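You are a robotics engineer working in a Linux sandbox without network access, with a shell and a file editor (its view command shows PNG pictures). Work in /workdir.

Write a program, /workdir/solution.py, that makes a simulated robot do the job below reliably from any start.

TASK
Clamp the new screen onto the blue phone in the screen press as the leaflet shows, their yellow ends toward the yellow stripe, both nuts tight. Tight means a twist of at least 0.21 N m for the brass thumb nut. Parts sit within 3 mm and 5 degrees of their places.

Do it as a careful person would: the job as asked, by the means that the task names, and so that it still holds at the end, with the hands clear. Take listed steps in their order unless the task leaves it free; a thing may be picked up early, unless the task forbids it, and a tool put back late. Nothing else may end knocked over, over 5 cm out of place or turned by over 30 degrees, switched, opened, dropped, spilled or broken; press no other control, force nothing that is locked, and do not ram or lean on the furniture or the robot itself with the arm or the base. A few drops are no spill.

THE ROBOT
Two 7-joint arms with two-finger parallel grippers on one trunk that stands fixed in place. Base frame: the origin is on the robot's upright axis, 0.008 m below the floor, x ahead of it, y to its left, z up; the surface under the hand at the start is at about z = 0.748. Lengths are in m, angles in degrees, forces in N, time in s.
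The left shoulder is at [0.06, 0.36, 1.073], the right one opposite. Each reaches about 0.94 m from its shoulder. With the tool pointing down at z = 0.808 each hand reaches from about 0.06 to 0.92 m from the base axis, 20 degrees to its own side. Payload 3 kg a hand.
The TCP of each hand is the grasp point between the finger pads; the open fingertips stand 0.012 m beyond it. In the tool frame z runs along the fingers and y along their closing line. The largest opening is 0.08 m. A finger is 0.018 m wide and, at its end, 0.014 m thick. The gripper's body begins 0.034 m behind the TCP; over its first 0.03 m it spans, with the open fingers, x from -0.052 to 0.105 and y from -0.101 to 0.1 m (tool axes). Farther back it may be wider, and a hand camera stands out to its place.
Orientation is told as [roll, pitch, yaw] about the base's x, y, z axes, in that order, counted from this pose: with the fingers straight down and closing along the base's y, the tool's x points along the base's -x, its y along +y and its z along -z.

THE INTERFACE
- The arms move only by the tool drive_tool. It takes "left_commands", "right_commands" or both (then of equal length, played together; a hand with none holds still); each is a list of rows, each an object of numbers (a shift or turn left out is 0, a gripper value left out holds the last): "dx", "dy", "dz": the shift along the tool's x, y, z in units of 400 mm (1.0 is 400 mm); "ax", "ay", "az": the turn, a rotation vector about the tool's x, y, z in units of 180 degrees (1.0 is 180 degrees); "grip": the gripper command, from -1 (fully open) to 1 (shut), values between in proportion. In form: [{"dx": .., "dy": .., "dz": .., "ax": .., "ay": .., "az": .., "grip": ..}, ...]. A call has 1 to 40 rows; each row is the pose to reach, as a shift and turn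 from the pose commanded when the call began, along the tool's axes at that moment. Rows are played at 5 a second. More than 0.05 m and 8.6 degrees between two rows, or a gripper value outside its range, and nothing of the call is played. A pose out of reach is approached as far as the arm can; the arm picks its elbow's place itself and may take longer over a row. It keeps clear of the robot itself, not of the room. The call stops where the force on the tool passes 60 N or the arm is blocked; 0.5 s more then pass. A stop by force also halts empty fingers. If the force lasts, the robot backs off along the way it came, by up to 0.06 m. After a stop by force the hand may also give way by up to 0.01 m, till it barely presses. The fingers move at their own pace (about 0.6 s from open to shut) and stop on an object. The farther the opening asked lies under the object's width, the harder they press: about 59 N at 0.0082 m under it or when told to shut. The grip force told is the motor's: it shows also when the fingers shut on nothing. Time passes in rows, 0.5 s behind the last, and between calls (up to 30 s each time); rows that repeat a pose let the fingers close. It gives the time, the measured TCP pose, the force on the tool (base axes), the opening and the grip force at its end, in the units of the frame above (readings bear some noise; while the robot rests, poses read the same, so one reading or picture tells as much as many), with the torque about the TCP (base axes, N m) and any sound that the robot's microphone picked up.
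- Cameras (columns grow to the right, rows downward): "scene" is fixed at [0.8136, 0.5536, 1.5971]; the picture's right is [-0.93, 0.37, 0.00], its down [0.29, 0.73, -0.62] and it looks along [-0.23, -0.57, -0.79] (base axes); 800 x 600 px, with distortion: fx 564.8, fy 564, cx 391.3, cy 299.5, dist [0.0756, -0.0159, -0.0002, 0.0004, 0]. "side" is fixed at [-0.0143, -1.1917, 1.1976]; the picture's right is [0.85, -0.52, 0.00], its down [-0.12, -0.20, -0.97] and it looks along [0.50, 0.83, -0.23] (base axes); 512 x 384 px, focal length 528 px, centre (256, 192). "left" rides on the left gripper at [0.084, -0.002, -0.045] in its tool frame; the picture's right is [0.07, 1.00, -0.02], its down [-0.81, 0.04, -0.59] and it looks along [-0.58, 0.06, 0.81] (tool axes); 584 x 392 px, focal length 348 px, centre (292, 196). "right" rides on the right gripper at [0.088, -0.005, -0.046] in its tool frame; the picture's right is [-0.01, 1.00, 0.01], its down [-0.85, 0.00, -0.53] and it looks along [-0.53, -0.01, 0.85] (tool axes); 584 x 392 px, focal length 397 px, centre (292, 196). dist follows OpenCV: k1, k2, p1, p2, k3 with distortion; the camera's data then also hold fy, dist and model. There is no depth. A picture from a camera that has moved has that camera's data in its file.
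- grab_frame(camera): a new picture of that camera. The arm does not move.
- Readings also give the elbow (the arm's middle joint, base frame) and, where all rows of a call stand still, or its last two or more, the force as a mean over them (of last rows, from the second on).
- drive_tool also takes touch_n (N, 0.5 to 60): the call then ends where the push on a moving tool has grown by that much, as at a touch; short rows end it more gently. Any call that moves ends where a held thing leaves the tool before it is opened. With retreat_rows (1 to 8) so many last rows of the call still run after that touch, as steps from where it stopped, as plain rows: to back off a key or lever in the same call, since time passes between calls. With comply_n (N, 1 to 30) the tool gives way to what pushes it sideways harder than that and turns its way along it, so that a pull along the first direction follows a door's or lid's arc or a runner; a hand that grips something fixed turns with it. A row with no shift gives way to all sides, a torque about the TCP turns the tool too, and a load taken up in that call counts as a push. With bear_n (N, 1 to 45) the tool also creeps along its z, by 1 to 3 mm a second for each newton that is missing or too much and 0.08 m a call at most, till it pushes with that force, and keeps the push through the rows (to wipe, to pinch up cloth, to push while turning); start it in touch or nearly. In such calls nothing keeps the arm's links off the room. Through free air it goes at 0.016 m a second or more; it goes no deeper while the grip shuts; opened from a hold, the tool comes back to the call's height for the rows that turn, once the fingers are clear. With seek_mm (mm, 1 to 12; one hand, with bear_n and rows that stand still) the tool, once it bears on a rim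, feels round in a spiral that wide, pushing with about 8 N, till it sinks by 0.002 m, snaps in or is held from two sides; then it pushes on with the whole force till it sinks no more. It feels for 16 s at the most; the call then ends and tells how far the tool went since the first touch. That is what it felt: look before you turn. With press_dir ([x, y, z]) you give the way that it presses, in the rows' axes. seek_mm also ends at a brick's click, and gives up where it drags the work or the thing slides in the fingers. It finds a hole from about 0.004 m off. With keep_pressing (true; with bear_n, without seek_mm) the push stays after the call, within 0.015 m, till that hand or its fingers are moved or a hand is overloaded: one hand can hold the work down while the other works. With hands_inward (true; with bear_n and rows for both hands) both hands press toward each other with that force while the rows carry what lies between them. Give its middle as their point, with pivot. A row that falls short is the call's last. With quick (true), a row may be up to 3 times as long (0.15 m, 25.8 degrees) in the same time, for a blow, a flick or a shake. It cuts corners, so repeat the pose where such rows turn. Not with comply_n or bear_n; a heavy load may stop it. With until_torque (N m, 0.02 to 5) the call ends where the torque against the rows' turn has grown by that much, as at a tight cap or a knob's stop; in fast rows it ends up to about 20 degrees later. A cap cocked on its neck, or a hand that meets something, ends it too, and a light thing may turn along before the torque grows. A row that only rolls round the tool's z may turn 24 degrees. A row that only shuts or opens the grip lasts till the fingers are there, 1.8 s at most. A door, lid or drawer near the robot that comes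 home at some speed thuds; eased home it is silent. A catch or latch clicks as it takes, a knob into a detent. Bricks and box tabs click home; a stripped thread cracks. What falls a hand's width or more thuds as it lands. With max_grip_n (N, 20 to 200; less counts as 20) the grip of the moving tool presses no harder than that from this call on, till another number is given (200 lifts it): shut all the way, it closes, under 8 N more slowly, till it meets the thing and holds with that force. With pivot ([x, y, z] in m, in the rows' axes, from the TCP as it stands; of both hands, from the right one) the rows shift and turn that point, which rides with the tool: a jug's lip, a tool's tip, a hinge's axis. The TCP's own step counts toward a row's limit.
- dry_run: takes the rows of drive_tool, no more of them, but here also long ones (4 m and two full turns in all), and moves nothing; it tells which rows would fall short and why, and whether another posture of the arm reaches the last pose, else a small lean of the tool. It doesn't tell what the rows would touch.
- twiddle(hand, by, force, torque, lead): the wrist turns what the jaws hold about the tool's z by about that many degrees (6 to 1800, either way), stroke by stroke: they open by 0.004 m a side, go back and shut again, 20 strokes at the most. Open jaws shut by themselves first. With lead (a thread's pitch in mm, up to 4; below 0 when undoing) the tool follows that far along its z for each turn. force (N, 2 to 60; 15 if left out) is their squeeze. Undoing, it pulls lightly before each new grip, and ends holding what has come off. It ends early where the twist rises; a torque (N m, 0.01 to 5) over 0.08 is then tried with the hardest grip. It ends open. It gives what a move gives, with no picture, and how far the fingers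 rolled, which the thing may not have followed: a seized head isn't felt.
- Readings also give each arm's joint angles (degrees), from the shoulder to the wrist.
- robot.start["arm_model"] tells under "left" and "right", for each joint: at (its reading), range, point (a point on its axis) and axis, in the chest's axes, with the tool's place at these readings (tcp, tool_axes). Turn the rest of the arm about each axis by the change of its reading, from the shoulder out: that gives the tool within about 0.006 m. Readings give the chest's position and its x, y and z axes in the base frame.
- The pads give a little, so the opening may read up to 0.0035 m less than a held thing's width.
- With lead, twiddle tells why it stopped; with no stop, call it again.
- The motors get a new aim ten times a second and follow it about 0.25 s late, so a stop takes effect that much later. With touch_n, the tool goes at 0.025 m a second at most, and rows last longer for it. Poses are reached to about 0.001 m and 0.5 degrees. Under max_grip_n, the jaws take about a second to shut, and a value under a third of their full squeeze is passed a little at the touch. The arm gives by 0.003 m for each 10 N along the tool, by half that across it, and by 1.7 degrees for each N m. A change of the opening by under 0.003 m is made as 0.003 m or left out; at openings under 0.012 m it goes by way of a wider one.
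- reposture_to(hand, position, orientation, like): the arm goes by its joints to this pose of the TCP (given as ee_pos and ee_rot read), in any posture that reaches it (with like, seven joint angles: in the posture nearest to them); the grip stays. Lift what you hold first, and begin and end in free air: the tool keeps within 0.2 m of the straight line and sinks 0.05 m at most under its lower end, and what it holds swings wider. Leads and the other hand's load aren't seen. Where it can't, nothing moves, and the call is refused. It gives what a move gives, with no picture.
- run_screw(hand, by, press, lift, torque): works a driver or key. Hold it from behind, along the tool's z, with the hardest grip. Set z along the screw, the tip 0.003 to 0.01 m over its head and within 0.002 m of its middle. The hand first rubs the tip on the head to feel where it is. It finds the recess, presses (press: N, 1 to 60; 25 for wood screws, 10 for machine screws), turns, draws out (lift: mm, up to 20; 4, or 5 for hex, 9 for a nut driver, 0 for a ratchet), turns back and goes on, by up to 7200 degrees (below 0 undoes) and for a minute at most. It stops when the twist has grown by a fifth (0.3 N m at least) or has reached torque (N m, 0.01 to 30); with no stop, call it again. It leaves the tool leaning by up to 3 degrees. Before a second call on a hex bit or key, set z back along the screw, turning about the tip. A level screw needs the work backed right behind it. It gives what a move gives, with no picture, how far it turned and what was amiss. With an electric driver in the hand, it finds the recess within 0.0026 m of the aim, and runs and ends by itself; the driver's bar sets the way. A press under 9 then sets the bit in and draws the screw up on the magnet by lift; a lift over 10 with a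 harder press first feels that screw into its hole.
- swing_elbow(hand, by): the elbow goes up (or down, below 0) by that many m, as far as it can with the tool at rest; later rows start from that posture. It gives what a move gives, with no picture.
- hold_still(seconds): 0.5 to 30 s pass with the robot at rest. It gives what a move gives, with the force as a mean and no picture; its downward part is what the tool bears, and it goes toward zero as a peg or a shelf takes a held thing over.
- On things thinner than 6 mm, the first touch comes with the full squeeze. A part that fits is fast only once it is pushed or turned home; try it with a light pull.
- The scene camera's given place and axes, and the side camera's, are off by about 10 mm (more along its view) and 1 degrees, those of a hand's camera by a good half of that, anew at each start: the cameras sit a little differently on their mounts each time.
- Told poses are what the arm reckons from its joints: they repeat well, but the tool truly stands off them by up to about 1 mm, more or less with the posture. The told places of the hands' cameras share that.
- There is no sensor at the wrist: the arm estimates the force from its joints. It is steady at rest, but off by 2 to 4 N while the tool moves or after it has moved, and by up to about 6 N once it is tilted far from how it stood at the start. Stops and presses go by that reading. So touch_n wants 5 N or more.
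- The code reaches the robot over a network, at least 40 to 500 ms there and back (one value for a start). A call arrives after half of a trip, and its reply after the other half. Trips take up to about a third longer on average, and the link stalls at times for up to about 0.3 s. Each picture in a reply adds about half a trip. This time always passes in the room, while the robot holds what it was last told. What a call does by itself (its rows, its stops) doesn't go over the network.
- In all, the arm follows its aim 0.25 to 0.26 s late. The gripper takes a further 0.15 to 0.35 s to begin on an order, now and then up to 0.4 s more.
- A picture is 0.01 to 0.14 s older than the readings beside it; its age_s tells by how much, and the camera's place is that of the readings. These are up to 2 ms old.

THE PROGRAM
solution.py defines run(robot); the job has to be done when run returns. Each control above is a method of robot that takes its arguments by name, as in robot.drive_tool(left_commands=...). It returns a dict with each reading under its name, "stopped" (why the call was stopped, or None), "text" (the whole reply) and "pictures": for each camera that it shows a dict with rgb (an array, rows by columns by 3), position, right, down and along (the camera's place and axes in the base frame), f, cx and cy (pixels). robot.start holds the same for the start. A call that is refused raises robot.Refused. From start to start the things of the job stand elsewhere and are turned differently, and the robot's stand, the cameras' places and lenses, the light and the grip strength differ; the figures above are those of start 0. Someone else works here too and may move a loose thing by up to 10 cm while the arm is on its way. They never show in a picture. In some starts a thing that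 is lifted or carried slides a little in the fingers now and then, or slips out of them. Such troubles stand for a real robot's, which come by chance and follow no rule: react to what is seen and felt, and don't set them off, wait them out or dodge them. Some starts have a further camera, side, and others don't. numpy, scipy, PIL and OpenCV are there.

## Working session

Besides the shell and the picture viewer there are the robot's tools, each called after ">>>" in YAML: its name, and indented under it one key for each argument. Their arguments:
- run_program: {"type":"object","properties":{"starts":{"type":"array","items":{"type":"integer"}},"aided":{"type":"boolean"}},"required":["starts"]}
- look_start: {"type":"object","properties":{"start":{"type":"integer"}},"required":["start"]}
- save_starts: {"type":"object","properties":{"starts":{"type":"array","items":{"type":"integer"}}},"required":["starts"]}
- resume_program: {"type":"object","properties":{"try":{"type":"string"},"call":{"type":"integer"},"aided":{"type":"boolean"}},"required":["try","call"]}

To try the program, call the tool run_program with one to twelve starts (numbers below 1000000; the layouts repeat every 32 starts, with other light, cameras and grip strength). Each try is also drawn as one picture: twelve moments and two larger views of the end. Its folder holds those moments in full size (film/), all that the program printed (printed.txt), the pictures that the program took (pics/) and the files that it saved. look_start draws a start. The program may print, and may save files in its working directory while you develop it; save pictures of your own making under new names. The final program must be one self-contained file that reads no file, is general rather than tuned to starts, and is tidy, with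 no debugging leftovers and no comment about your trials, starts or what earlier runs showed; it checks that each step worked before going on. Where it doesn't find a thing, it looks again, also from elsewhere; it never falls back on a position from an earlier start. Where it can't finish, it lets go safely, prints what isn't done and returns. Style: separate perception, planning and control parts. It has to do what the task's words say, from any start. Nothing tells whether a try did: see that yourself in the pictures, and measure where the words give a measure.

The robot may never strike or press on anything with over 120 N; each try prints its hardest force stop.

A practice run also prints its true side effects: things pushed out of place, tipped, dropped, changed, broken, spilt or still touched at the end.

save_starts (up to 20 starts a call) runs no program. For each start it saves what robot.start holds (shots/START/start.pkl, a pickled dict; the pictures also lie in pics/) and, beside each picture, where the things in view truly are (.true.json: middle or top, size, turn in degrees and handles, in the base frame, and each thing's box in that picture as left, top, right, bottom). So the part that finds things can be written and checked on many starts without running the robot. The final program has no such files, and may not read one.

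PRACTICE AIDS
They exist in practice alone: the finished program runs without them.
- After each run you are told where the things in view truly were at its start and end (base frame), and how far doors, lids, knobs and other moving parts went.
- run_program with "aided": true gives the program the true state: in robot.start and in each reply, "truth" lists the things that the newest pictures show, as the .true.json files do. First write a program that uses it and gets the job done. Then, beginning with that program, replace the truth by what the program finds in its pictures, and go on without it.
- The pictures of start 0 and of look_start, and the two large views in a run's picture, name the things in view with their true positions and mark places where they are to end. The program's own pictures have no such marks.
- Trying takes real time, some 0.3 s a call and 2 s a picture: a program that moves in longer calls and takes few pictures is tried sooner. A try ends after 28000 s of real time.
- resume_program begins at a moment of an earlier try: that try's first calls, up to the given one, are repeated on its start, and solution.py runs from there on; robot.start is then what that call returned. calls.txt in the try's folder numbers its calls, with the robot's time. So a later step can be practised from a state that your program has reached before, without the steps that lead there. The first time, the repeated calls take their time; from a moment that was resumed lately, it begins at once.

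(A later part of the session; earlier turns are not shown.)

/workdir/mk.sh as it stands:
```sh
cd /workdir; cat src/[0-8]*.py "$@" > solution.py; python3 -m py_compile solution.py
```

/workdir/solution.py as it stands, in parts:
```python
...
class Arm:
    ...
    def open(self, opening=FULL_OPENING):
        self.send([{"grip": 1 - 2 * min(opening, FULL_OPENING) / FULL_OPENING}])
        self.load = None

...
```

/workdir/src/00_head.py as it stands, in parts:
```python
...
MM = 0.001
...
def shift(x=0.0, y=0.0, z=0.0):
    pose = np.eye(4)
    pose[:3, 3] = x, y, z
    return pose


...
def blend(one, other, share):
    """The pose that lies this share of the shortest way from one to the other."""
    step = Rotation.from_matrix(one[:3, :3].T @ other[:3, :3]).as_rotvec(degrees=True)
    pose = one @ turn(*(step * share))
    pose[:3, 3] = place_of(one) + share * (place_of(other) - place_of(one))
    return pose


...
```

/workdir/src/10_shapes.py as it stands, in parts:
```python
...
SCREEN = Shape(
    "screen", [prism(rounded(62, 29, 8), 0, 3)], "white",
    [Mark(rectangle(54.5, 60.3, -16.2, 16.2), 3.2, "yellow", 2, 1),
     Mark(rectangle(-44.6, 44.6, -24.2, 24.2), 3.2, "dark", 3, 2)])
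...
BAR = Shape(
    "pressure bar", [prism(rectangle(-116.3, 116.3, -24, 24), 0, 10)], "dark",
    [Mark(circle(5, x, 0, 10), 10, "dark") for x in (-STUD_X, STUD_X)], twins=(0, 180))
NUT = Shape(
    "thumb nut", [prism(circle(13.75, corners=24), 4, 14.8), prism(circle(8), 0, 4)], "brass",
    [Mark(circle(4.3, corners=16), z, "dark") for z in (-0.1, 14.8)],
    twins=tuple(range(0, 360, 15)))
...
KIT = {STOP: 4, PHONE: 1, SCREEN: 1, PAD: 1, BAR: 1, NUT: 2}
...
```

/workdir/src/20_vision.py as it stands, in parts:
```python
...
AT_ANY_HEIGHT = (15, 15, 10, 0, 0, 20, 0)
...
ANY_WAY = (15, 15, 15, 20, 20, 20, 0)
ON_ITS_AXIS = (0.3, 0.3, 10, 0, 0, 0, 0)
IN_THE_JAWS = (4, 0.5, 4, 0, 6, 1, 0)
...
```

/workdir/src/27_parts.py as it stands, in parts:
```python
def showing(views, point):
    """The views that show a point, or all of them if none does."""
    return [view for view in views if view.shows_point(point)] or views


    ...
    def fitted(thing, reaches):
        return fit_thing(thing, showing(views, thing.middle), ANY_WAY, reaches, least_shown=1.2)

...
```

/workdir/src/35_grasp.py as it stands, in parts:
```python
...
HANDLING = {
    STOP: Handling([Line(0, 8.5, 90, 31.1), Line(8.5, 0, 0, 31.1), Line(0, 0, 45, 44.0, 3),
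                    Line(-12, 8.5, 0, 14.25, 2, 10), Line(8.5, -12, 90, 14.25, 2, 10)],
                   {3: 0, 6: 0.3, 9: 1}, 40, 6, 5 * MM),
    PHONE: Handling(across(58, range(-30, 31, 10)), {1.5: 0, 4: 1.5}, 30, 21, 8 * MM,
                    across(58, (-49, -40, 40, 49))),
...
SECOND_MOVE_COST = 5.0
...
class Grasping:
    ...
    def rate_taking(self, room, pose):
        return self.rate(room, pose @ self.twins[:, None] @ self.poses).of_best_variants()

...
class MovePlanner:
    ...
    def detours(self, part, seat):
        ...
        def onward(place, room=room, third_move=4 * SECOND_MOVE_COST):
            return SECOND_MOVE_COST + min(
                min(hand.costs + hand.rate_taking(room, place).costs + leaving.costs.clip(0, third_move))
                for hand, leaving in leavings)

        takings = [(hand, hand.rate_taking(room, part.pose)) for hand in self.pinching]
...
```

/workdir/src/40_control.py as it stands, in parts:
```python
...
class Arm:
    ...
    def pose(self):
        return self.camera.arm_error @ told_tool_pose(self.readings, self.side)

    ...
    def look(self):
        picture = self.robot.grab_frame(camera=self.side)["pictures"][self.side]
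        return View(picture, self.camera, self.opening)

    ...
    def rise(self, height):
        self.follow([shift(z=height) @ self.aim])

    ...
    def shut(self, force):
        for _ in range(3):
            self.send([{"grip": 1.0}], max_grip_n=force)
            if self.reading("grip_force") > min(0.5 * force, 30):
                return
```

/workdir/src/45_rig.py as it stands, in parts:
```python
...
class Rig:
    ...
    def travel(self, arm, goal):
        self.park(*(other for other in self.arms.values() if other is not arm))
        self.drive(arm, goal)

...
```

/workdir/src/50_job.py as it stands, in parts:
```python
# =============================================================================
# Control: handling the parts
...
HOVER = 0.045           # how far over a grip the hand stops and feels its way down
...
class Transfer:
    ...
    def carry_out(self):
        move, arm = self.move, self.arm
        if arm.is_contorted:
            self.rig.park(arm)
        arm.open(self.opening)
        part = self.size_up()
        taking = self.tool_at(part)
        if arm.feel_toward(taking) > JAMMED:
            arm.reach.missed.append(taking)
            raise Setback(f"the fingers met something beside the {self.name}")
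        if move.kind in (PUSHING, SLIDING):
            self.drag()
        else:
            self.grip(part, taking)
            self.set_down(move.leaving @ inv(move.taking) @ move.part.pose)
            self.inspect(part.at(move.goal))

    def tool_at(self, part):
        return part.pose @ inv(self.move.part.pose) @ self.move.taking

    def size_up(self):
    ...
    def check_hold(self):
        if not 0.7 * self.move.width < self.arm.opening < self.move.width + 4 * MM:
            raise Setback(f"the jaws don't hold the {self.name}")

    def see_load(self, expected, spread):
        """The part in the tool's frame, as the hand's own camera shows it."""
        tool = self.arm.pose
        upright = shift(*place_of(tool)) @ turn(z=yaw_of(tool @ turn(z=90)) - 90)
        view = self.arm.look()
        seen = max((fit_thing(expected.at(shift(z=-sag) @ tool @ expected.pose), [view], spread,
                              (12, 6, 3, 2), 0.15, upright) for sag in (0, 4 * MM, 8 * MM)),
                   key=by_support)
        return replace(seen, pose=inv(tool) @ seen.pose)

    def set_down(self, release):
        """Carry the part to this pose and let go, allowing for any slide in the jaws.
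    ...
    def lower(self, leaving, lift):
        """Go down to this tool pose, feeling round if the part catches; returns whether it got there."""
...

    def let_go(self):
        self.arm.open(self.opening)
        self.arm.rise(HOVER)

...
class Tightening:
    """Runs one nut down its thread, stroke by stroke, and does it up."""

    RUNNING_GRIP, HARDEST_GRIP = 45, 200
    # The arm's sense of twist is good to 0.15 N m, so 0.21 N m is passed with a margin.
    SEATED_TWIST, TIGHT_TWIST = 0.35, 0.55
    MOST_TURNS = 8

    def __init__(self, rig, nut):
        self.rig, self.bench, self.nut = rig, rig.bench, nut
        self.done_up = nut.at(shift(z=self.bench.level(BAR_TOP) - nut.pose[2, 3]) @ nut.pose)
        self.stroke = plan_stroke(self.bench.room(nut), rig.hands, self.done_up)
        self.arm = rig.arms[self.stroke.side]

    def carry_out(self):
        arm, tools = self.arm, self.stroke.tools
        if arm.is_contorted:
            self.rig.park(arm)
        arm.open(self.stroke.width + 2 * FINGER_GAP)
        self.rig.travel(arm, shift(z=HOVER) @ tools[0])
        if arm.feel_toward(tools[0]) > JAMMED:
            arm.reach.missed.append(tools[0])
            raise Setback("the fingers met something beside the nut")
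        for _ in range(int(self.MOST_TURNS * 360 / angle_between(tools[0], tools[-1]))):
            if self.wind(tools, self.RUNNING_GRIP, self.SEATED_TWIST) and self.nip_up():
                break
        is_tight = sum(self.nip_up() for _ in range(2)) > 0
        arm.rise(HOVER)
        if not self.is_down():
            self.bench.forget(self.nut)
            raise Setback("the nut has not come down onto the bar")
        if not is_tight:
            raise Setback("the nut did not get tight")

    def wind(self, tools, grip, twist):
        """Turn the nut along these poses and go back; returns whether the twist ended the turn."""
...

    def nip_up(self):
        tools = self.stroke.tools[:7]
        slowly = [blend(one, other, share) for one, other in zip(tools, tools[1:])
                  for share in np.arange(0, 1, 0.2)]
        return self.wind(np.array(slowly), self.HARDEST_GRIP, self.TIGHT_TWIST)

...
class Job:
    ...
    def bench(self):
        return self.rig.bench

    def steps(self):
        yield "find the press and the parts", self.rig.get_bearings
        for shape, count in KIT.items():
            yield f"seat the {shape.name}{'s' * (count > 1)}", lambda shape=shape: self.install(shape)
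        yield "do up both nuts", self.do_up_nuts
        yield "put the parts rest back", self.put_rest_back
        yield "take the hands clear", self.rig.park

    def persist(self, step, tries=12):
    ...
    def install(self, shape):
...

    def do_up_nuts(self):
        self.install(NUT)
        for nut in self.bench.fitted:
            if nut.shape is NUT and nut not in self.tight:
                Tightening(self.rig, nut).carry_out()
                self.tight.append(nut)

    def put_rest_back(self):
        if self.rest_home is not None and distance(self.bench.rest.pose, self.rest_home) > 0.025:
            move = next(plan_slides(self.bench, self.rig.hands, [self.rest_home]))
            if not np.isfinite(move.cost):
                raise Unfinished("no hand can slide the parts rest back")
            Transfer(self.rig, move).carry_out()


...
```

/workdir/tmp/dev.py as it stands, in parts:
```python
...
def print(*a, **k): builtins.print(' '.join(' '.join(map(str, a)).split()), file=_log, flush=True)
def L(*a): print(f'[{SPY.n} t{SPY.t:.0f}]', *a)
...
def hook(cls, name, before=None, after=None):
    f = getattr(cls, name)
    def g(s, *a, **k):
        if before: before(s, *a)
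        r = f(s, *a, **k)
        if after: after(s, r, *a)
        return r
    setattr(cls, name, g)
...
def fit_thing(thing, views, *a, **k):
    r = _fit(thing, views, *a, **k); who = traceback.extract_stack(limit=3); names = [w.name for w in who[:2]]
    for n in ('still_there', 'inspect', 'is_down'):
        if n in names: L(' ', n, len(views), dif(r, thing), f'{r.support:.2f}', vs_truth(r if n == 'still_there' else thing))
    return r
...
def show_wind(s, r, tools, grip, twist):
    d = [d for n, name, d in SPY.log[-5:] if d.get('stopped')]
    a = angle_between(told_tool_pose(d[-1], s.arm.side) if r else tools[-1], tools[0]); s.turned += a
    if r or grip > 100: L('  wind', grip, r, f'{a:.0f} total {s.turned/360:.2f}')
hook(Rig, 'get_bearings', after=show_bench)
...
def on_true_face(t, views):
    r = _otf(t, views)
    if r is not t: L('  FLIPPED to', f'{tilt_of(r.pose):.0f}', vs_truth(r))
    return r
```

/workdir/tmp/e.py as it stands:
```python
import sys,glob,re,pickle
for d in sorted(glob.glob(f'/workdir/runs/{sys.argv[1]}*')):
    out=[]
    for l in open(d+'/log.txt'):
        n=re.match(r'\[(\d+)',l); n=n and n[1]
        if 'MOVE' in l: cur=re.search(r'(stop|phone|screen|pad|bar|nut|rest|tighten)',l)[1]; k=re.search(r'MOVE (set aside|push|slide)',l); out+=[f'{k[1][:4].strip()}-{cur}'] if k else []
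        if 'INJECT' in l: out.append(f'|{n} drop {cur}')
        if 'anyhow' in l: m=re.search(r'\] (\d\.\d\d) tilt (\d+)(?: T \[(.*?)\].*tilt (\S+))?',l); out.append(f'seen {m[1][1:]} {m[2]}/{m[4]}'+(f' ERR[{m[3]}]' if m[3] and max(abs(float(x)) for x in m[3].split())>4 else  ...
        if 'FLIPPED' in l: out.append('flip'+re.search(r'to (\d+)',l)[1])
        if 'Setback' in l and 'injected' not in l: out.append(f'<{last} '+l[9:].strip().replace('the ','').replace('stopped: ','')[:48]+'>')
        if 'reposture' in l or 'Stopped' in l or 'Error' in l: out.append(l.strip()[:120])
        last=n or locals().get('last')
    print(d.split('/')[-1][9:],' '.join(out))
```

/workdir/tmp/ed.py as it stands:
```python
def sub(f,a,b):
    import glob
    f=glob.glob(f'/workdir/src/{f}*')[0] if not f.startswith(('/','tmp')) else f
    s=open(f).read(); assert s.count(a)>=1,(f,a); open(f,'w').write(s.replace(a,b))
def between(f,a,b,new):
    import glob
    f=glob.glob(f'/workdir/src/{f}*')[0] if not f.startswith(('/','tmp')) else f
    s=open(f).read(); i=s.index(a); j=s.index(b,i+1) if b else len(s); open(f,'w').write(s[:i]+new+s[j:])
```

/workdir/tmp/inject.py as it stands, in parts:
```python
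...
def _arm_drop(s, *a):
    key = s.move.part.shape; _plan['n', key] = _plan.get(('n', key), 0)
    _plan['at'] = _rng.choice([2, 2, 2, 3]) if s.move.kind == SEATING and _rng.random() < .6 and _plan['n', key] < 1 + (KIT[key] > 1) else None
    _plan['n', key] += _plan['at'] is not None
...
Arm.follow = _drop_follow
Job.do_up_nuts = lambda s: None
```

```bash
cd /workdir && PYTHONPATH=tmp python3 - <<'E'
from ed import *
sub('20','ON_ITS_AXIS = (0.3, 0.3,','ON_ITS_AXIS = (0.5, 0.5,')
sub('50','''            self.set_down(move.leaving @ inv(move.taking) @ move.part.pose)
''','''            try:
                self.set_down(move.leaving @ inv(move.taking) @ move.part.pose)
            except Setback:
                self.bring_back(taking)
                raise
''')
sub('50','''    def let_go(self):''','''    def bring_back(self, taking):
        """Carry what the jaws still hold back over the spot that it came from."""
        with suppress(Setback):
            self.arm.shut(HANDLING[self.move.part.shape].force)
            self.check_hold()
            self.arm.rise(0.02)
            self.rig.travel(self.arm, shift(z=HOVER) @ taking)

    def let_go(self):''')
sub('50','''        view = self.arm.look()
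        seen = max(''','''        view = self.arm.look()
        if expected.shape is NUT:   # too little of it shows to tell a tilt
            spread = np.multiply(spread, (1, 1, 1, 0, 0, 0, 0))
        seen = max(''')
between('50','''    # The arm's sense of twist''','''    MOST_TURNS''','''    # The arm's sense of twist is good to about 0.14 N m, so both lie above 0.21 N m.
    SEATED_TWIST, FINAL_TWIST = 0.35, 0.5
''')
between('50','''            if self.wind(tools, self.RUNNING''','''        arm.rise(HOVER)''','''            if self.wind(tools, self.RUNNING_GRIP, self.SEATED_TWIST) and self.nip_up(self.SEATED_TWIST):
                break
        for _ in range(2):
            self.nip_up(self.FINAL_TWIST)   # slippery pads give way short of it
        is_tight = any(self.nip_up(self.SEATED_TWIST) for _ in range(2))
''')
between('50','''    def nip_up''','''# ======''','''    def nip_up(self, twist):
        """A short, slow turn with the hardest grip; returns whether it met this twist."""
        tools = self.stroke.tools[:5]
        slowly = [blend(one, other, share) for one, other in zip(tools, tools[1:])
                  for share in np.arange(0, 1, 0.2)]
        return self.wind(np.array(slowly), self.HARDEST_GRIP, twist)

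    def is_down(self):
        view = self.arm.look()
        seen = max((fit_thing(nut, [view], ON_ITS_AXIS, (14, 7, 4, 2))
                    for nut in (self.nut, self.done_up)), key=by_support)
        return seen.support > 0.4 and seen.pose[2, 3] - self.done_up.pose[2, 3] < 3.5 * MM


''')
sub('50','''        yield "do up both nuts", self.do_up_nuts
        yield "put the parts rest back", self.put_rest_back
''','''        yield "put the parts rest back", self.put_rest_back
        yield "do up both nuts", self.do_up_nuts
''')
between('50','''    def do_up_nuts''','''    def put_rest_back''','''    def do_up_nuts(self):
        """Tighten both nuts; after a setback with one, the other has its turn first."""
        self.install(NUT)
        for nut in [part for part in self.bench.fitted if part.shape is NUT and part not in self.tight]:
            self.bench.fitted.sort(key=lambda part: part is nut)
            Tightening(self.rig, nut).carry_out()
            self.tight.append(nut)

''')
sub('tmp/dev.py',"if r is not t: L(","if r.pose[2,2]*t.pose[2,2]<0: L(")
sub('tmp/dev.py',"L('  wind', grip, r,","L('  wind', grip, (r and 'T' or 'F').lower() if twist<.4 else r,")
E
grep -h -B8 '^\[[0-9]* t[0-9]*\] SEARCH' runs/020*/log.txt runs/019*/log.txt | grep -B1 SEARCH | grep -A1 inspect | grep -v '^--' | paste - - | sed -E 's/\[[0-9]+ t[0-9]+\] //g' | cut -c1-150 | grep -v 'tilt \(90\|180\)'
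```

```text
inspect 2 [-0.4 -0.4 -1. -3. 3.8 2.1] 0.88 T [-0.5 -0.4 0. ] yaw 2 tilt 0	SEARCH corner stop
inspect 2 [-2.7 -1.3 1. 2. 3.5 0. ] 0.86 T [-2.9 -2.3 0.5] yaw -1 tilt 0	SEARCH thumb nut
inspect 2 [-7.8 -0. -1.5 36.4 56. -0. ] 0.12 T [-22.9 -9.3 0.5] yaw 28 tilt 0	SEARCH thumb nut
inspect 2 [ 0.9 1.1 1. 0.3 3.6 -0. ] 0.49 T [-0. -0.1 -0.7] yaw -41 tilt 0	SEARCH thumb nut
inspect 2 [ 0.5 -0.5 0.9 -0.4 6.7 -0. ] 0.76 T [-0.6 0.4 -0.1] yaw -0 tilt 0	SEARCH press pad
inspect 2 [-0.6 0.2 0.6 -2.3 4.9 0.5] 0.85 T [-0.3 0.2 1. ] yaw 0 tilt 0	SEARCH corner stop
inspect 2 [ 0.4 0.3 -0.5 -1.1 -4.3 0.3] 0.89 T [-0.3 0.5 1.7] yaw 0 tilt 0	SEARCH pressure bar
inspect 2 [ 0. -0.2 -1. -3.9 -1.4 1.1] 0.89 T [ 0.3 -0.2 -0.6] yaw 1 tilt 0	SEARCH corner stop
inspect 2 [-0.9 3.4 3.1 -1.8 6.4 -0.1] 0.83 T [ 0.4 0.5 -0.3] yaw 0 tilt 0	SEARCH pressure bar
inspect 2 [-4.2 -0.2 -0.1 -0.2 0. 0.5] 0.98 T [-4.3 -0.6 0.1] yaw 0 tilt 0	SEARCH corner stop
inspect 2 [-1.2 3.1 0.7 -3.2 6. 0. ] 0.93 T [-1. 3. -0.3] yaw -28 tilt 0	SEARCH thumb nut
inspect 2 [-7. 7.6 -9.5 67.3 66.1 0. ] 0.21 T [-5.6 8.5 -1.5] yaw -2 tilt 0	SEARCH thumb nut
inspect 2 [-0.9 1.4 -5.5 0.8 -0. -0. ] 0.70	SEARCH thumb nut
inspect 2 [-4. 3.7 0.1 -4.4 7. 0. ] 0.92 T [-3.7 4.3 -1.5] yaw -13 tilt 0	SEARCH thumb nut
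inspect 2 [-0.1 1.8 0.6 -7.8 1. -4.1] 0.27 T [ 1.6 11.4 -0.3] yaw -3 tilt 0	SEARCH corner stop
inspect 2 [-1. 0.4 -3.3 -1.4 3.2 -0. ] 0.86	SEARCH thumb nut
inspect 2 [-1.5 1.3 -4.5 0.1 2.2 -0. ] 0.77	SEARCH thumb nut
inspect 2 [-0.7 0.2 -4.6 -2.1 -0.5 0. ] 0.77	SEARCH thumb nut
inspect 2 [ 1.6 -2.7 -5. 2.1 -2.6 0. ] 0.74	SEARCH thumb nut
inspect 2 [-0.6 0. -3.8 -3.5 2.1 -0. ] 0.86	SEARCH thumb nut
inspect 2 [-2.2 -1.9 1.9 0.2 2.6 0. ] 0.99 T [-2.7 -1.4 -0.1] yaw 22 tilt 0	SEARCH thumb nut
inspect 2 [ 0.8 -0.2 1.5 -0.5 -2. 0. ] 0.58 T [0. 0.5 1.3] yaw 34 tilt 0	SEARCH thumb nut
inspect 2 [ 1. -3.1 0.2 -1. 0.1 -3.2] 0.92 T [ 1.4 -2.8 -0.5] yaw -4 tilt 0	SEARCH corner stop
inspect 2 [-2.2 1.9 0.5 0.7 -2.2 0.4] 0.90 T [-2.1 1.7 1.6] yaw -0 tilt 0	SEARCH corner stop
inspect 2 [ 0.5 0.8 1.7 -0.9 14.6 0. ] 0.80 T [-0.2 -0.2 0.1] yaw 0 tilt 0	SEARCH pressure bar
inspect 2 [-3.2 0.1 -0.2 3.8 0.6 0. ] 0.85 T [-3.3 0.2 -0.4] yaw 21 tilt 0	SEARCH thumb nut
```

```bash
cd /workdir; sh mk.sh; python3 - <<'E'
import ast,re,collections
s=open('solution.py').read(); t=ast.parse(s); words=collections.Counter(re.findall(r'\w+',s))
names={n.name for n in ast.walk(t) if isinstance(n,(ast.FunctionDef,ast.ClassDef))}|{n.id for n in ast.walk(t) if isinstance(n,ast.Name) and isinstance(n.ctx,ast.Store)}|{a.asname or a.name for n in ast.walk(t) if isinstance(n,(ast.Import,ast.ImportFrom)) for a in n.names}|{n.attr for n in ast.walk(t) if isinstance(n,ast.Attribute) and isinstance(n.ctx,ast.Store)}
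print([n for n in names if words[n]<2]); print([(i+1,len(l)) for i,l in enumerate(s.splitlines()) if len(l)>104])
E
sh mk.sh tmp/dev.py; cat > tmp/w.sh <<'E'
for d in /workdir/runs/$1*; do echo $(basename $d | cut -c10-) $(grep 'wind\|MOVE tighten\|!' $d/log.txt | sed -E 's/^\[[0-9]+ t[0-9]+\] //; s/wind //; s/True/T/; s/False/F/; s/total //; s/MOVE tighten/|/; s/ cost.*//; s/ arc / /; s/ tilt /,/' | awk '{if ($1=="45") printf "(%s) ", $4; else if ($1=="200") printf "%s%s ", $2,$3; else printf "%s ", $0}'); done | cut -c1-250
E
```

```text
['__post_init__', 'run']
[(971, 108), (1596, 105), (2054, 105), (2114, 105)]
```

>>> run_program:
  starts: [90,94,97,100,109,112,116,119]
  aided: true

```text
start 90: the program ran to its end; ended at 823 s after 402 calls; force stops 0; side effects: none; picture: runs/021_start90/film.png
truly, at the start (base frame, m): corner stop middle [0.571, 0.056, 0.739], turned 73.0 degrees; corner stop middle [0.704, 0.33, 0.739], turned 53.0 degrees; corner stop middle [0.478, 0.236, 0.739], turned 167.0 degrees; corner stop middle [0.472, 0.338, 0.739], turned 34.0 degrees; screenless blue phone middle [0.545, -0.232, 0.753], turned 120.0 degrees; new white screen middle [0.641, -0.202, 0.751], turned 116.0 degrees; red press pad middle [0.469, -0.354, 0.736], turned 62.0 degrees; black pressure bar middle [0.563, 0.232, 0.736], turned -101.0 degrees; brass thumb nut middle [0.517, 0.06, 0.738], turned -101.0 degrees; brass thumb nut middle [0.678, 0.445, 0.738], turned 96.0 degrees; ribbed parts rest middle [0.601, -0.21, 0.74], turned -73.0 degrees; leaflet middle [0.902, 0.026, 0.86], turned -94.0 degrees; cotton bud pot middle [0.894, 0.339, 0.778], turned 168.0 degrees; steel thumb screw middle [0.653, -0.5, 0.749], turned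 -94.0 degrees; new green battery pack middle [0.544, -0.496, 0.736], turned -51.0 degrees; steel thumb screw middle [0.65, -0.548, 0.749], turned -94.0 degrees
truly, at the end (base frame, m): corner stop middle [0.735, 0.02, 0.755], turned -93.0 degrees; corner stop middle [0.742, 0.143, 0.755], turned -3.0 degrees; corner stop middle [0.686, 0.146, 0.755], turned 86.0 degrees; corner stop middle [0.678, 0.024, 0.755], turned 176.0 degrees; screenless blue phone middle [0.711, 0.083, 0.751], turned -94.0 degrees; new white screen middle [0.71, 0.083, 0.756], turned -94.0 degrees; red press pad middle [0.71, 0.082, 0.763], turned -94.0 degrees; black pressure bar middle [0.711, 0.083, 0.773], turned 86.0 degrees; brass thumb nut middle [0.717, 0.183, 0.785], turned 47.0 degrees; brass thumb nut middle [0.704, -0.015, 0.785], turned 88.0 degrees; new green battery pack middle [0.544, -0.496, 0.736], turned -51.0 degrees; steel thumb screw middle [0.653, -0.5, 0.749], turned -94.0 degrees; steel thumb screw middle [0.65, -0.548, 0.749], turned -94.0 degrees; yellow battery cover middle [0.486, -0.684, 0.736], turned -91.0 degrees; ribbed parts rest middle [0.601, -0.21, 0.74], turned -73.0 degrees

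start 94: the program ran to its end; ended at 879 s after 421 calls; force stops 0; side effects: none; picture: runs/021_start94/film.png
truly, at the start (base frame, m): corner stop middle [0.77, 0.311, 0.753], turned -141.0 degrees; corner stop middle [0.516, 0.274, 0.753], turned 96.0 degrees; corner stop middle [0.682, 0.249, 0.753], turned -42.0 degrees; corner stop middle [0.628, 0.168, 0.753], turned 132.0 degrees; screenless blue phone middle [0.735, -0.299, 0.767], turned 76.0 degrees; new white screen middle [0.836, -0.336, 0.764], turned -101.0 degrees; red press pad middle [0.512, -0.217, 0.75], turned 72.0 degrees; black pressure bar middle [0.484, 0.055, 0.75], turned 70.0 degrees; brass thumb nut middle [0.673, -0.025, 0.753], turned -94.0 degrees; brass thumb nut middle [0.617, 0.263, 0.753], turned 64.0 degrees; cotton bud pot middle [0.604, 0.427, 0.792], turned 177.0 degrees; cleaning alcohol bottle middle [0.494, -0.434, 0.815], turned 118.0 degrees; ribbed parts rest middle [0.79, -0.324, 0.754], turned -108.0 degrees
truly, at the end (base frame, m): corner stop middle [0.747, 0.022, 0.77], turned 100.0 degrees; corner stop middle [0.806, 0.032, 0.77], turned 10.0 degrees; corner stop middle [0.769, -0.107, 0.77], turned -171.0 degrees; corner stop middle [0.828, -0.097, 0.77], turned -81.0 degrees; screenless blue phone middle [0.787, -0.037, 0.766], turned -81.0 degrees; new white screen middle [0.788, -0.038, 0.772], turned -81.0 degrees; red press pad middle [0.788, -0.037, 0.779], turned -80.0 degrees; black pressure bar middle [0.788, -0.037, 0.79], turned -80.0 degrees; brass thumb nut middle [0.805, -0.142, 0.804], turned -93.0 degrees; brass thumb nut middle [0.77, 0.067, 0.803], turned 23.0 degrees; cleaning alcohol bottle middle [0.494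, -0.434, 0.815], turned 118.0 degrees; cotton bud pot middle [0.604, 0.427, 0.792], turned 177.0 degrees

start 97: the program ran to its end; ended at 859 s after 406 calls; force stops 0; side effects: none; picture: runs/021_start97/film.png
truly, at the start (base frame, m): corner stop middle [0.476, -0.052, 0.745], turned 142.0 degrees; corner stop middle [0.747, 0.125, 0.745], turned -147.0 degrees; corner stop middle [0.831, 0.124, 0.745], turned -178.0 degrees; corner stop middle [0.751, 0.192, 0.745], turned -157.0 degrees; screenless blue phone middle [0.672, -0.279, 0.758], turned 62.0 degrees; new white screen middle [0.749, -0.3, 0.755], turned 77.0 degrees; red press pad middle [0.395, -0.173, 0.742], turned 118.0 degrees; black pressure bar middle [0.617, 0.032, 0.742], turned 77.0 degrees; brass thumb nut middle [0.86, 0.221, 0.744], turned 89.0 degrees; brass thumb nut middle [0.685, 0.217, 0.744], turned -19.0 degrees; cotton bud pot middle [0.549, -0.23, 0.784], turned -41.0 degrees; ribbed parts rest middle [0.71, -0.287, 0.745], turned -104.0 degrees
truly, at the end (base frame, m): corner stop middle [0.789, -0.105, 0.76], turned -96.0 degrees; corner stop middle [0.746, 0.017, 0.76], turned 84.0 degrees; corner stop middle [0.735, -0.101, 0.76], turned 174.0 degrees; corner stop middle [0.8, 0.011, 0.76], turned -6.0 degrees; screenless blue phone middle [0.768, -0.045, 0.756], turned -95.0 degrees; new white screen middle [0.768, -0.045, 0.761], turned -96.0 degrees; red press pad middle [0.768, -0.045, 0.768], turned -96.0 degrees; black pressure bar middle [0.768, -0.044, 0.778], turned 85.0 degrees; brass thumb nut middle [0.758, -0.139, 0.79], turned -168.0 degrees; brass thumb nut middle [0.777, 0.05, 0.79], turned 155.0 degrees; cotton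 bud pot middle [0.549, -0.23, 0.784], turned -41.0 degrees; new green battery pack middle [0.579, -0.611, 0.743], turned -54.0 degrees

start 100: the program ran to its end; ended at 1024 s after 436 calls; force stops 0; side effects: none; picture: runs/021_start100/film.png
truly, at the start (base frame, m): corner stop middle [0.814, 0.269, 0.748], turned 99.0 degrees; corner stop middle [0.716, 0.323, 0.748], turned -126.0 degrees; corner stop middle [0.604, 0.171, 0.748], turned 153.0 degrees; corner stop middle [0.726, 0.395, 0.748], turned -15.0 degrees; screenless blue phone middle [0.567, -0.26, 0.761], turned 110.0 degrees; new white screen middle [0.654, -0.238, 0.759], turned -81.0 degrees; red press pad middle [0.338, -0.004, 0.744], turned -156.0 degrees; black pressure bar middle [0.557, 0.277, 0.744], turned -25.0 degrees; brass thumb nut middle [0.593, 0.342, 0.747], turned 114.0 degrees; brass thumb nut middle [0.655, 0.058, 0.747], turned 117.0 degrees; cleaning alcohol bottle middle [0.58, -0.067, 0.81], turned -175.0 degrees; ribbed parts rest middle [0.611, -0.25, 0.748], turned -75.0 degrees; leaflet middle [0.936, -0.041, 0.872], turned -95.0 degrees; steel thumb screw middle [0.668, -0.54, 0.759], turned -96.0 degrees
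truly, at the end (base frame, m): corner stop middle [0.773, -0.029, 0.764], turned -96.0 degrees; corner stop middle [0.714, -0.022, 0.764], turned 173.0 degrees; corner stop middle [0.727, 0.107, 0.764], turned 84.0 degrees; corner stop middle [0.786, 0.1, 0.764], turned -5.0 degrees; screenless blue phone middle [0.75, 0.04, 0.76], turned -96.0 degrees; new white screen middle [0.751, 0.039, 0.766], turned -96.0 degrees; red press pad middle [0.75, 0.038, 0.773], turned -96.0 degrees; black pressure bar middle [0.751, 0.039, 0.784], turned 84.0 degrees; brass thumb nut middle [0.761, 0.143, 0.797], turned -139.0 degrees; brass thumb nut middle [0.739, -0.065, 0.797], turned -92.0 degrees; new green battery pack middle [0.511, -0.579, 0.745], turned -128.0 degrees; steel thumb screw middle [0.668, -0.54, 0.759], turned -96.0 degrees; ribbed parts rest middle [0.611, -0.25, 0.748], turned -75.0 degrees; steel thumb screw middle [0.663, -0.591, 0.759], turned -96.0 degrees

start 109: the program ran to its end; ended at 858 s after 412 calls; force stops 0; side effects: none; picture: runs/021_start109/film.png
truly, at the start (base frame, m): corner stop middle [0.809, 0.222, 0.745], turned -23.0 degrees; corner stop middle [0.605, 0.045, 0.745], turned -96.0 degrees; corner stop middle [0.637, 0.206, 0.745], turned -7.0 degrees; corner stop middle [0.724, -0.105, 0.745], turned -78.0 degrees; screenless blue phone middle [0.749, -0.281, 0.758], turned 105.0 degrees; new white screen middle [0.841, -0.245, 0.756], turned 113.0 degrees; red press pad middle [0.527, -0.239, 0.742], turned 118.0 degrees; black pressure bar middle [0.544, 0.227, 0.742], turned -111.0 degrees; brass thumb nut middle [0.738, 0.157, 0.744], turned -56.0 degrees; brass thumb nut middle [0.711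, 0.064, 0.744], turned 41.0 degrees; cotton bud pot middle [0.788, 0.382, 0.784], turned -87.0 degrees; ribbed parts rest middle [0.805, -0.26, 0.745], turned -69.0 degrees
truly, at the end (base frame, m): corner stop middle [0.788, 0.072, 0.762], turned 93.0 degrees; corner stop middle [0.849, 0.076, 0.762], turned 3.0 degrees; corner stop middle [0.856, -0.056, 0.762], turned -86.0 degrees; corner stop middle [0.795, -0.059, 0.762], turned -178.0 degrees; screenless blue phone middle [0.823, 0.008, 0.758], turned -87.0 degrees; new white screen middle [0.822, 0.008, 0.764], turned -86.0 degrees; red press pad middle [0.822, 0.008, 0.771], turned 93.0 degrees; black pressure bar middle [0.822, 0.008, 0.782], turned -87.0 degrees; brass thumb nut middle [0.816, 0.114, 0.795], turned -171.0 degrees; brass thumb nut middle [0.828, -0.098, 0.795], turned -119.0 degrees

start 112: the program ran to its end; ended at 1148 s after 470 calls; force stops 0; side effects: none; picture: runs/021_start112/film.png
truly, at the start (base frame, m): corner stop middle [0.729, 0.247, 0.742], turned 135.0 degrees; corner stop middle [0.804, 0.436, 0.742], turned 25.0 degrees; corner stop middle [0.69, 0.062, 0.742], turned -165.0 degrees; corner stop middle [0.862, 0.364, 0.742], turned -75.0 degrees; screenless blue phone middle [0.644, -0.207, 0.755], turned 77.0 degrees; new white screen middle [0.774, -0.21, 0.753], turned -83.0 degrees; red press pad middle [0.374, 0.126, 0.739], turned 144.0 degrees; black pressure bar middle [0.53, 0.022, 0.739], turned 69.0 degrees; brass thumb nut middle [0.628, -0.03, 0.741], turned 155.0 degrees; brass thumb nut middle [0.649, 0.326, 0.741], turned 177.0 degrees; ribbed parts rest middle [0.727, -0.207, 0.743], turned -89.0 degrees
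truly, at the end (base frame, m): corner stop middle [0.804, 0.138, 0.758], turned 12.0 degrees; corner stop middle [0.827, 0.02, 0.758], turned -79.0 degrees; corner stop middle [0.772, 0.009, 0.758], turned -169.0 degrees; corner stop middle [0.75, 0.128, 0.758], turned 102.0 degrees; screenless blue phone middle [0.789, 0.073, 0.754], turned -79.0 degrees; new white screen middle [0.789, 0.073, 0.759], turned -79.0 degrees; red press pad middle [0.788, 0.074, 0.765], turned -79.0 degrees; black pressure bar middle [0.787, 0.074, 0.775], turned -79.0 degrees; brass thumb nut middle [0.806, -0.021, 0.788], turned -80.0 degrees; brass thumb nut middle [0.77, 0.169, 0.788], turned 60.0 degrees; cleaning alcohol bottle middle [0.687, 0.592, 0.805], turned -76.0 degrees

start 116: the program ran to its end; ended at 906 s after 416 calls; force stops 0; side effects: none; picture: runs/021_start116/film.png
truly, at the start (base frame, m): corner stop middle [0.822, 0.423, 0.756], turned -165.0 degrees; corner stop middle [0.511, 0.323, 0.756], turned 120.0 degrees; corner stop middle [0.796, 0.242, 0.756], turned 65.0 degrees; corner stop middle [0.664, 0.26, 0.756], turned -175.0 degrees; screenless blue phone middle [0.709, -0.208, 0.771], turned 93.0 degrees; new white screen middle [0.803, -0.229, 0.768], turned -76.0 degrees; red press pad middle [0.737, -0.386, 0.753], turned -8.0 degrees; black pressure bar middle [0.533, 0.053, 0.753], turned 55.0 degrees; brass thumb nut middle [0.745, -0.101, 0.755], turned -164.0 degrees; brass thumb nut middle [0.693, 0.058, 0.755], turned 3.0 degrees; ribbed parts rest middle [0.762, -0.214, 0.758], turned -105.0 degrees
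truly, at the end (base frame, m): corner stop middle [0.801, -0.024, 0.771], turned -166.0 degrees; corner stop middle [0.853, -0.01, 0.771], turned -75.0 degrees; corner stop middle [0.771, 0.088, 0.771], turned 105.0 degrees; corner stop middle [0.823, 0.102, 0.771], turned 15.0 degrees; screenless blue phone middle [0.812, 0.038, 0.767], turned -75.0 degrees; new white screen middle [0.813, 0.038, 0.772], turned -75.0 degrees; red press pad middle [0.814, 0.04, 0.779], turned -75.0 degrees; black pressure bar middle [0.812, 0.039, 0.788], turned 105.0 degrees; brass thumb nut middle [0.836, -0.052, 0.8], turned 23.0 degrees; brass thumb nut middle [0.788, 0.13, 0.8], turned 68.0 degrees

start 119: the program ran to its end; ended at 829 s after 410 calls; force stops 0; side effects: none; picture: runs/021_start119/film.png
truly, at the start (base frame, m): corner stop middle [0.521, 0.123, 0.749], turned 119.0 degrees; corner stop middle [0.685, 0.248, 0.749], turned 103.0 degrees; corner stop middle [0.677, 0.035, 0.749], turned -35.0 degrees; corner stop middle [0.634, 0.114, 0.749], turned 88.0 degrees; screenless blue phone middle [0.718, -0.156, 0.763], turned 88.0 degrees; new white screen middle [0.804, -0.167, 0.76], turned 65.0 degrees; red press pad middle [0.489, -0.287, 0.746], turned 75.0 degrees; black pressure bar middle [0.741, 0.485, 0.746], turned 56.0 degrees; brass thumb nut middle [0.604, 0.042, 0.748], turned -78.0 degrees; brass thumb nut middle [0.556, -0.016, 0.748], turned -80.0 degrees; cleaning alcohol bottle middle [0.544, 0.315, 0.812], turned 122.0 degrees; ribbed parts rest middle [0.756, -0.171, 0.75], turned -87.0 degrees
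truly, at the end (base frame, m): corner stop middle [0.837, 0.009, 0.764], turned -83.0 degrees; corner stop middle [0.769, 0.117, 0.764], turned 96.0 degrees; corner stop middle [0.784, 0.002, 0.764], turned -172.0 degrees; corner stop middle [0.823, 0.124, 0.764], turned 7.0 degrees; screenless blue phone middle [0.804, 0.063, 0.76], turned -83.0 degrees; new white screen middle [0.803, 0.063, 0.765], turned -83.0 degrees; red press pad middle [0.805, 0.063, 0.771], turned -83.0 degrees; black pressure bar middle [0.803, 0.063, 0.781], turned 98.0 degrees; brass thumb nut middle [0.792, 0.156, 0.793], turned -44.0 degrees; brass thumb nut middle [0.815, -0.03, 0.793], turned 132.0 degrees; cleaning alcohol bottle middle [0.544, 0.315, 0.812], turned 122.0 degrees
```

```bash
cd /workdir; python3 tmp/e.py 021; sh tmp/w.sh 021; tail -qn2 runs/021*/log.txt | grep -v END | sort | uniq -c; sh mk.sh; for i in 971 1596 2054 2114; do sed -n ${i}p solution.py; done
```

```text
100 <61 left arm stopped in row 1 (left hand): held thin> seen .99 3/0 <175 right arm stopped in row 4 (right hand): held th> seen .99 0/0
109 
112 seen .88 4/5 set-pad seen .81 2/0
116 seen .95 2/0
119 
90 seen .81 1/0
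94 <190 jaws don't hold pressure bar> seen .95 1/0 seen .83 1/0
97 seen .81 2/0
100 | right 168,10 (3.90) f30 (5.76) t2 T12 T11 t1 | left 168,0 (5.82) t0 T0 T5 t0
109 | left 168,0 (6.38) t7 T2 T2 t1 | right 136,10 (6.38) t1 T3 T10 t1
112 | left 168,0 (6.29) t4 T8 T13 t2 | right 136,20 (6.40) t7 T6 T7 t6
116 | left 168,0 (5.21) t1 F30 T1 t0 | right 104,20 (5.23) t3 F30 T7 t6
119 | left 168,0 (5.95) t8 T3 T1 t0 | right 120,20 (5.97) t0 T23 F30 t3
90 | left 168,0 (5.91) f30 (6.08) t1 F30 T29 t3 | left 168,0 (5.90) t20 F30 T28 f30 t0
94 | right 168,0 (0.93) f30 (5.26) t22 F30 F30 t0 | left 168,0 (5.26) t10 F30 F30 t8
97 | left 168,0 (6.76) t1 T1 T27 t0 | right 168,0 (6.74) t16 F30 T0 t0
      8 Done: the screen is clamped onto the phone and both nuts are tight.
            found = [replace(thing, pose=fit_thing(thing, showing(views, thing.middle), AT_ANY_HEIGHT).pose)
                min(hand.costs + hand.rate_taking(room, place).costs + leaving.costs.clip(0, third_move))
        """Go down to this tool pose, feeling round if the part catches; returns whether it got there."""
            if self.wind(tools, self.RUNNING_GRIP, self.SEATED_TWIST) and self.nip_up(self.SEATED_TWIST):
```

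View /workdir/runs/021_start116/film.png

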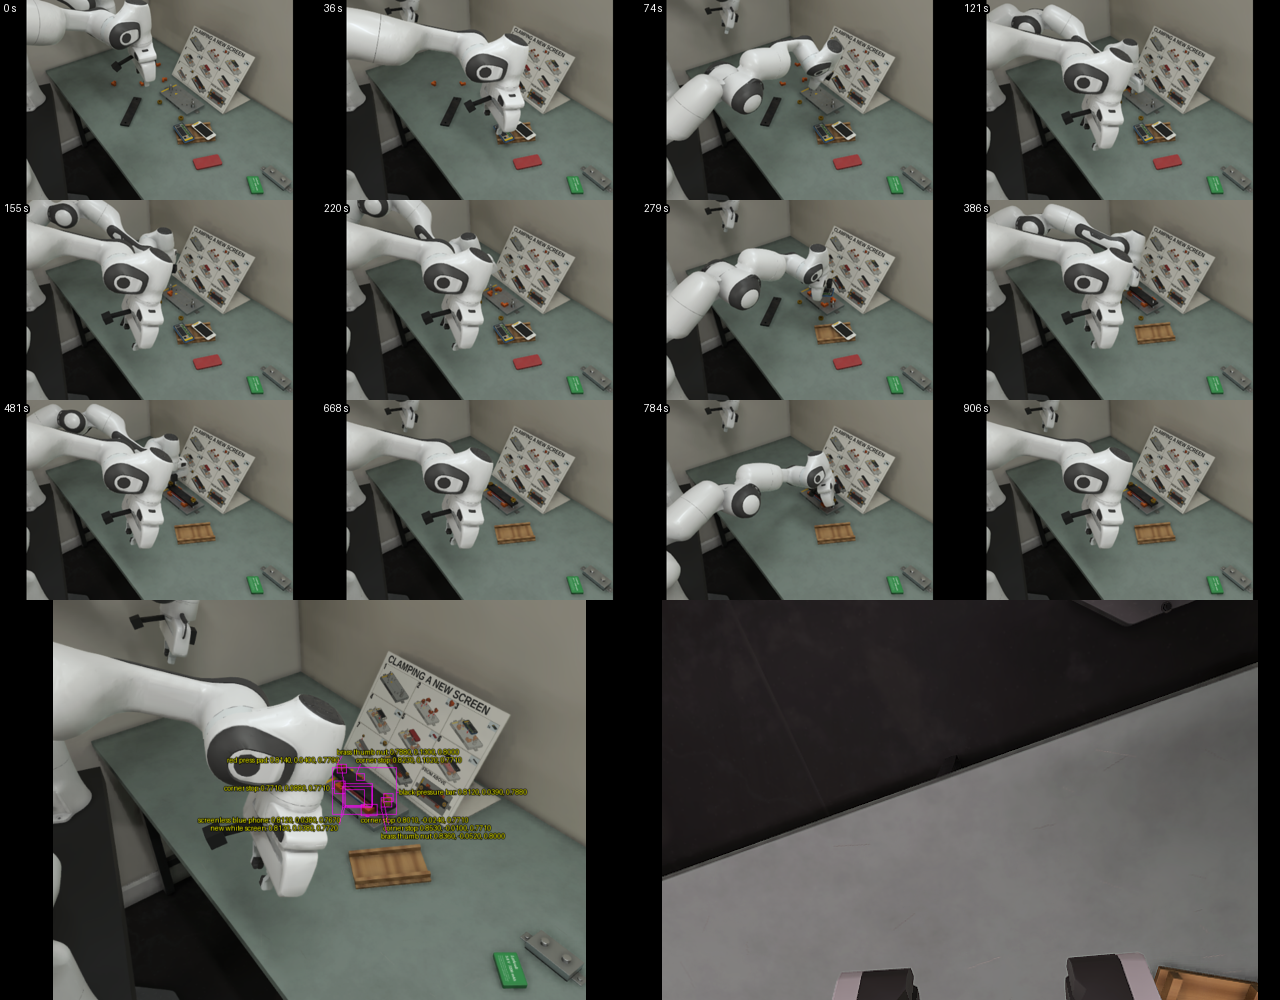

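```bash
cd /workdir && PYTHONPATH=tmp python3 - <<'E'
from ed import *
sub('28','''            found = [replace(thing, pose=fit_thing(thing, showing(views, thing.middle), AT_ANY_HEIGHT).pose)
                     for thing in found]
''','''            for thing in found:
                thing.pose = fit_thing(thing, showing(views, thing.middle), AT_ANY_HEIGHT).pose
''')
sub('35','''            return SECOND_MOVE_COST + min(
                min(hand.costs + hand.rate_taking(room, place).costs + leaving.costs.clip(0, third_move))
                for hand, leaving in leavings)
''','''            costs = [hand.costs + hand.rate_taking(room, place).costs + leaving.costs.clip(0, third_move)
                     for hand, leaving in leavings]
            return SECOND_MOVE_COST + min(map(min, costs))
'''.replace('third_move','regrip'))
sub('35','third_move','regrip')
sub('35','''        def onward(place, room=room, regrip=4 * SECOND_MOVE_COST):
''','''        def onward(place, room=room, regrip=4 * SECOND_MOVE_COST):
            """The cost from there on; a grip that doesn't fit the seat costs one more regrip."""
''')
sub('50','"""Go down to this tool pose, feeling round if the part catches; returns whether it got there."""','"""Go down to this tool pose, feeling round if the part catches; returns whether it did."""')
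sub('50','''            if self.wind(tools, self.RUNNING_GRIP, self.SEATED_TWIST) and self.nip_up(self.SEATED_TWIST):''','''            resisted = self.wind(tools, self.RUNNING_GRIP, self.SEATED_TWIST)
            if resisted and self.nip_up(self.SEATED_TWIST):''')
s=open('tmp/inject.py').read()
s=s.replace("_rng.random() < .6 and _plan['n', key] < 1 + (KIT[key] > 1)","_rng.random() < .85 and _plan['n', key] < {NUT: 4, BAR: 2, SCREEN: 2}.get(key, 0)").replace("Job.do_up_nuts = lambda s: None","""def _again(s, r):
    for nut in s.tight[:1]: Tightening(s.rig, nut).carry_out()
hook(Job, 'do_up_nuts', after=_again)""")
open('tmp/inject2.py','w').write(s)
E
sh mk.sh tmp/dev.py tmp/inject2.py
```

```text
(no output)
```

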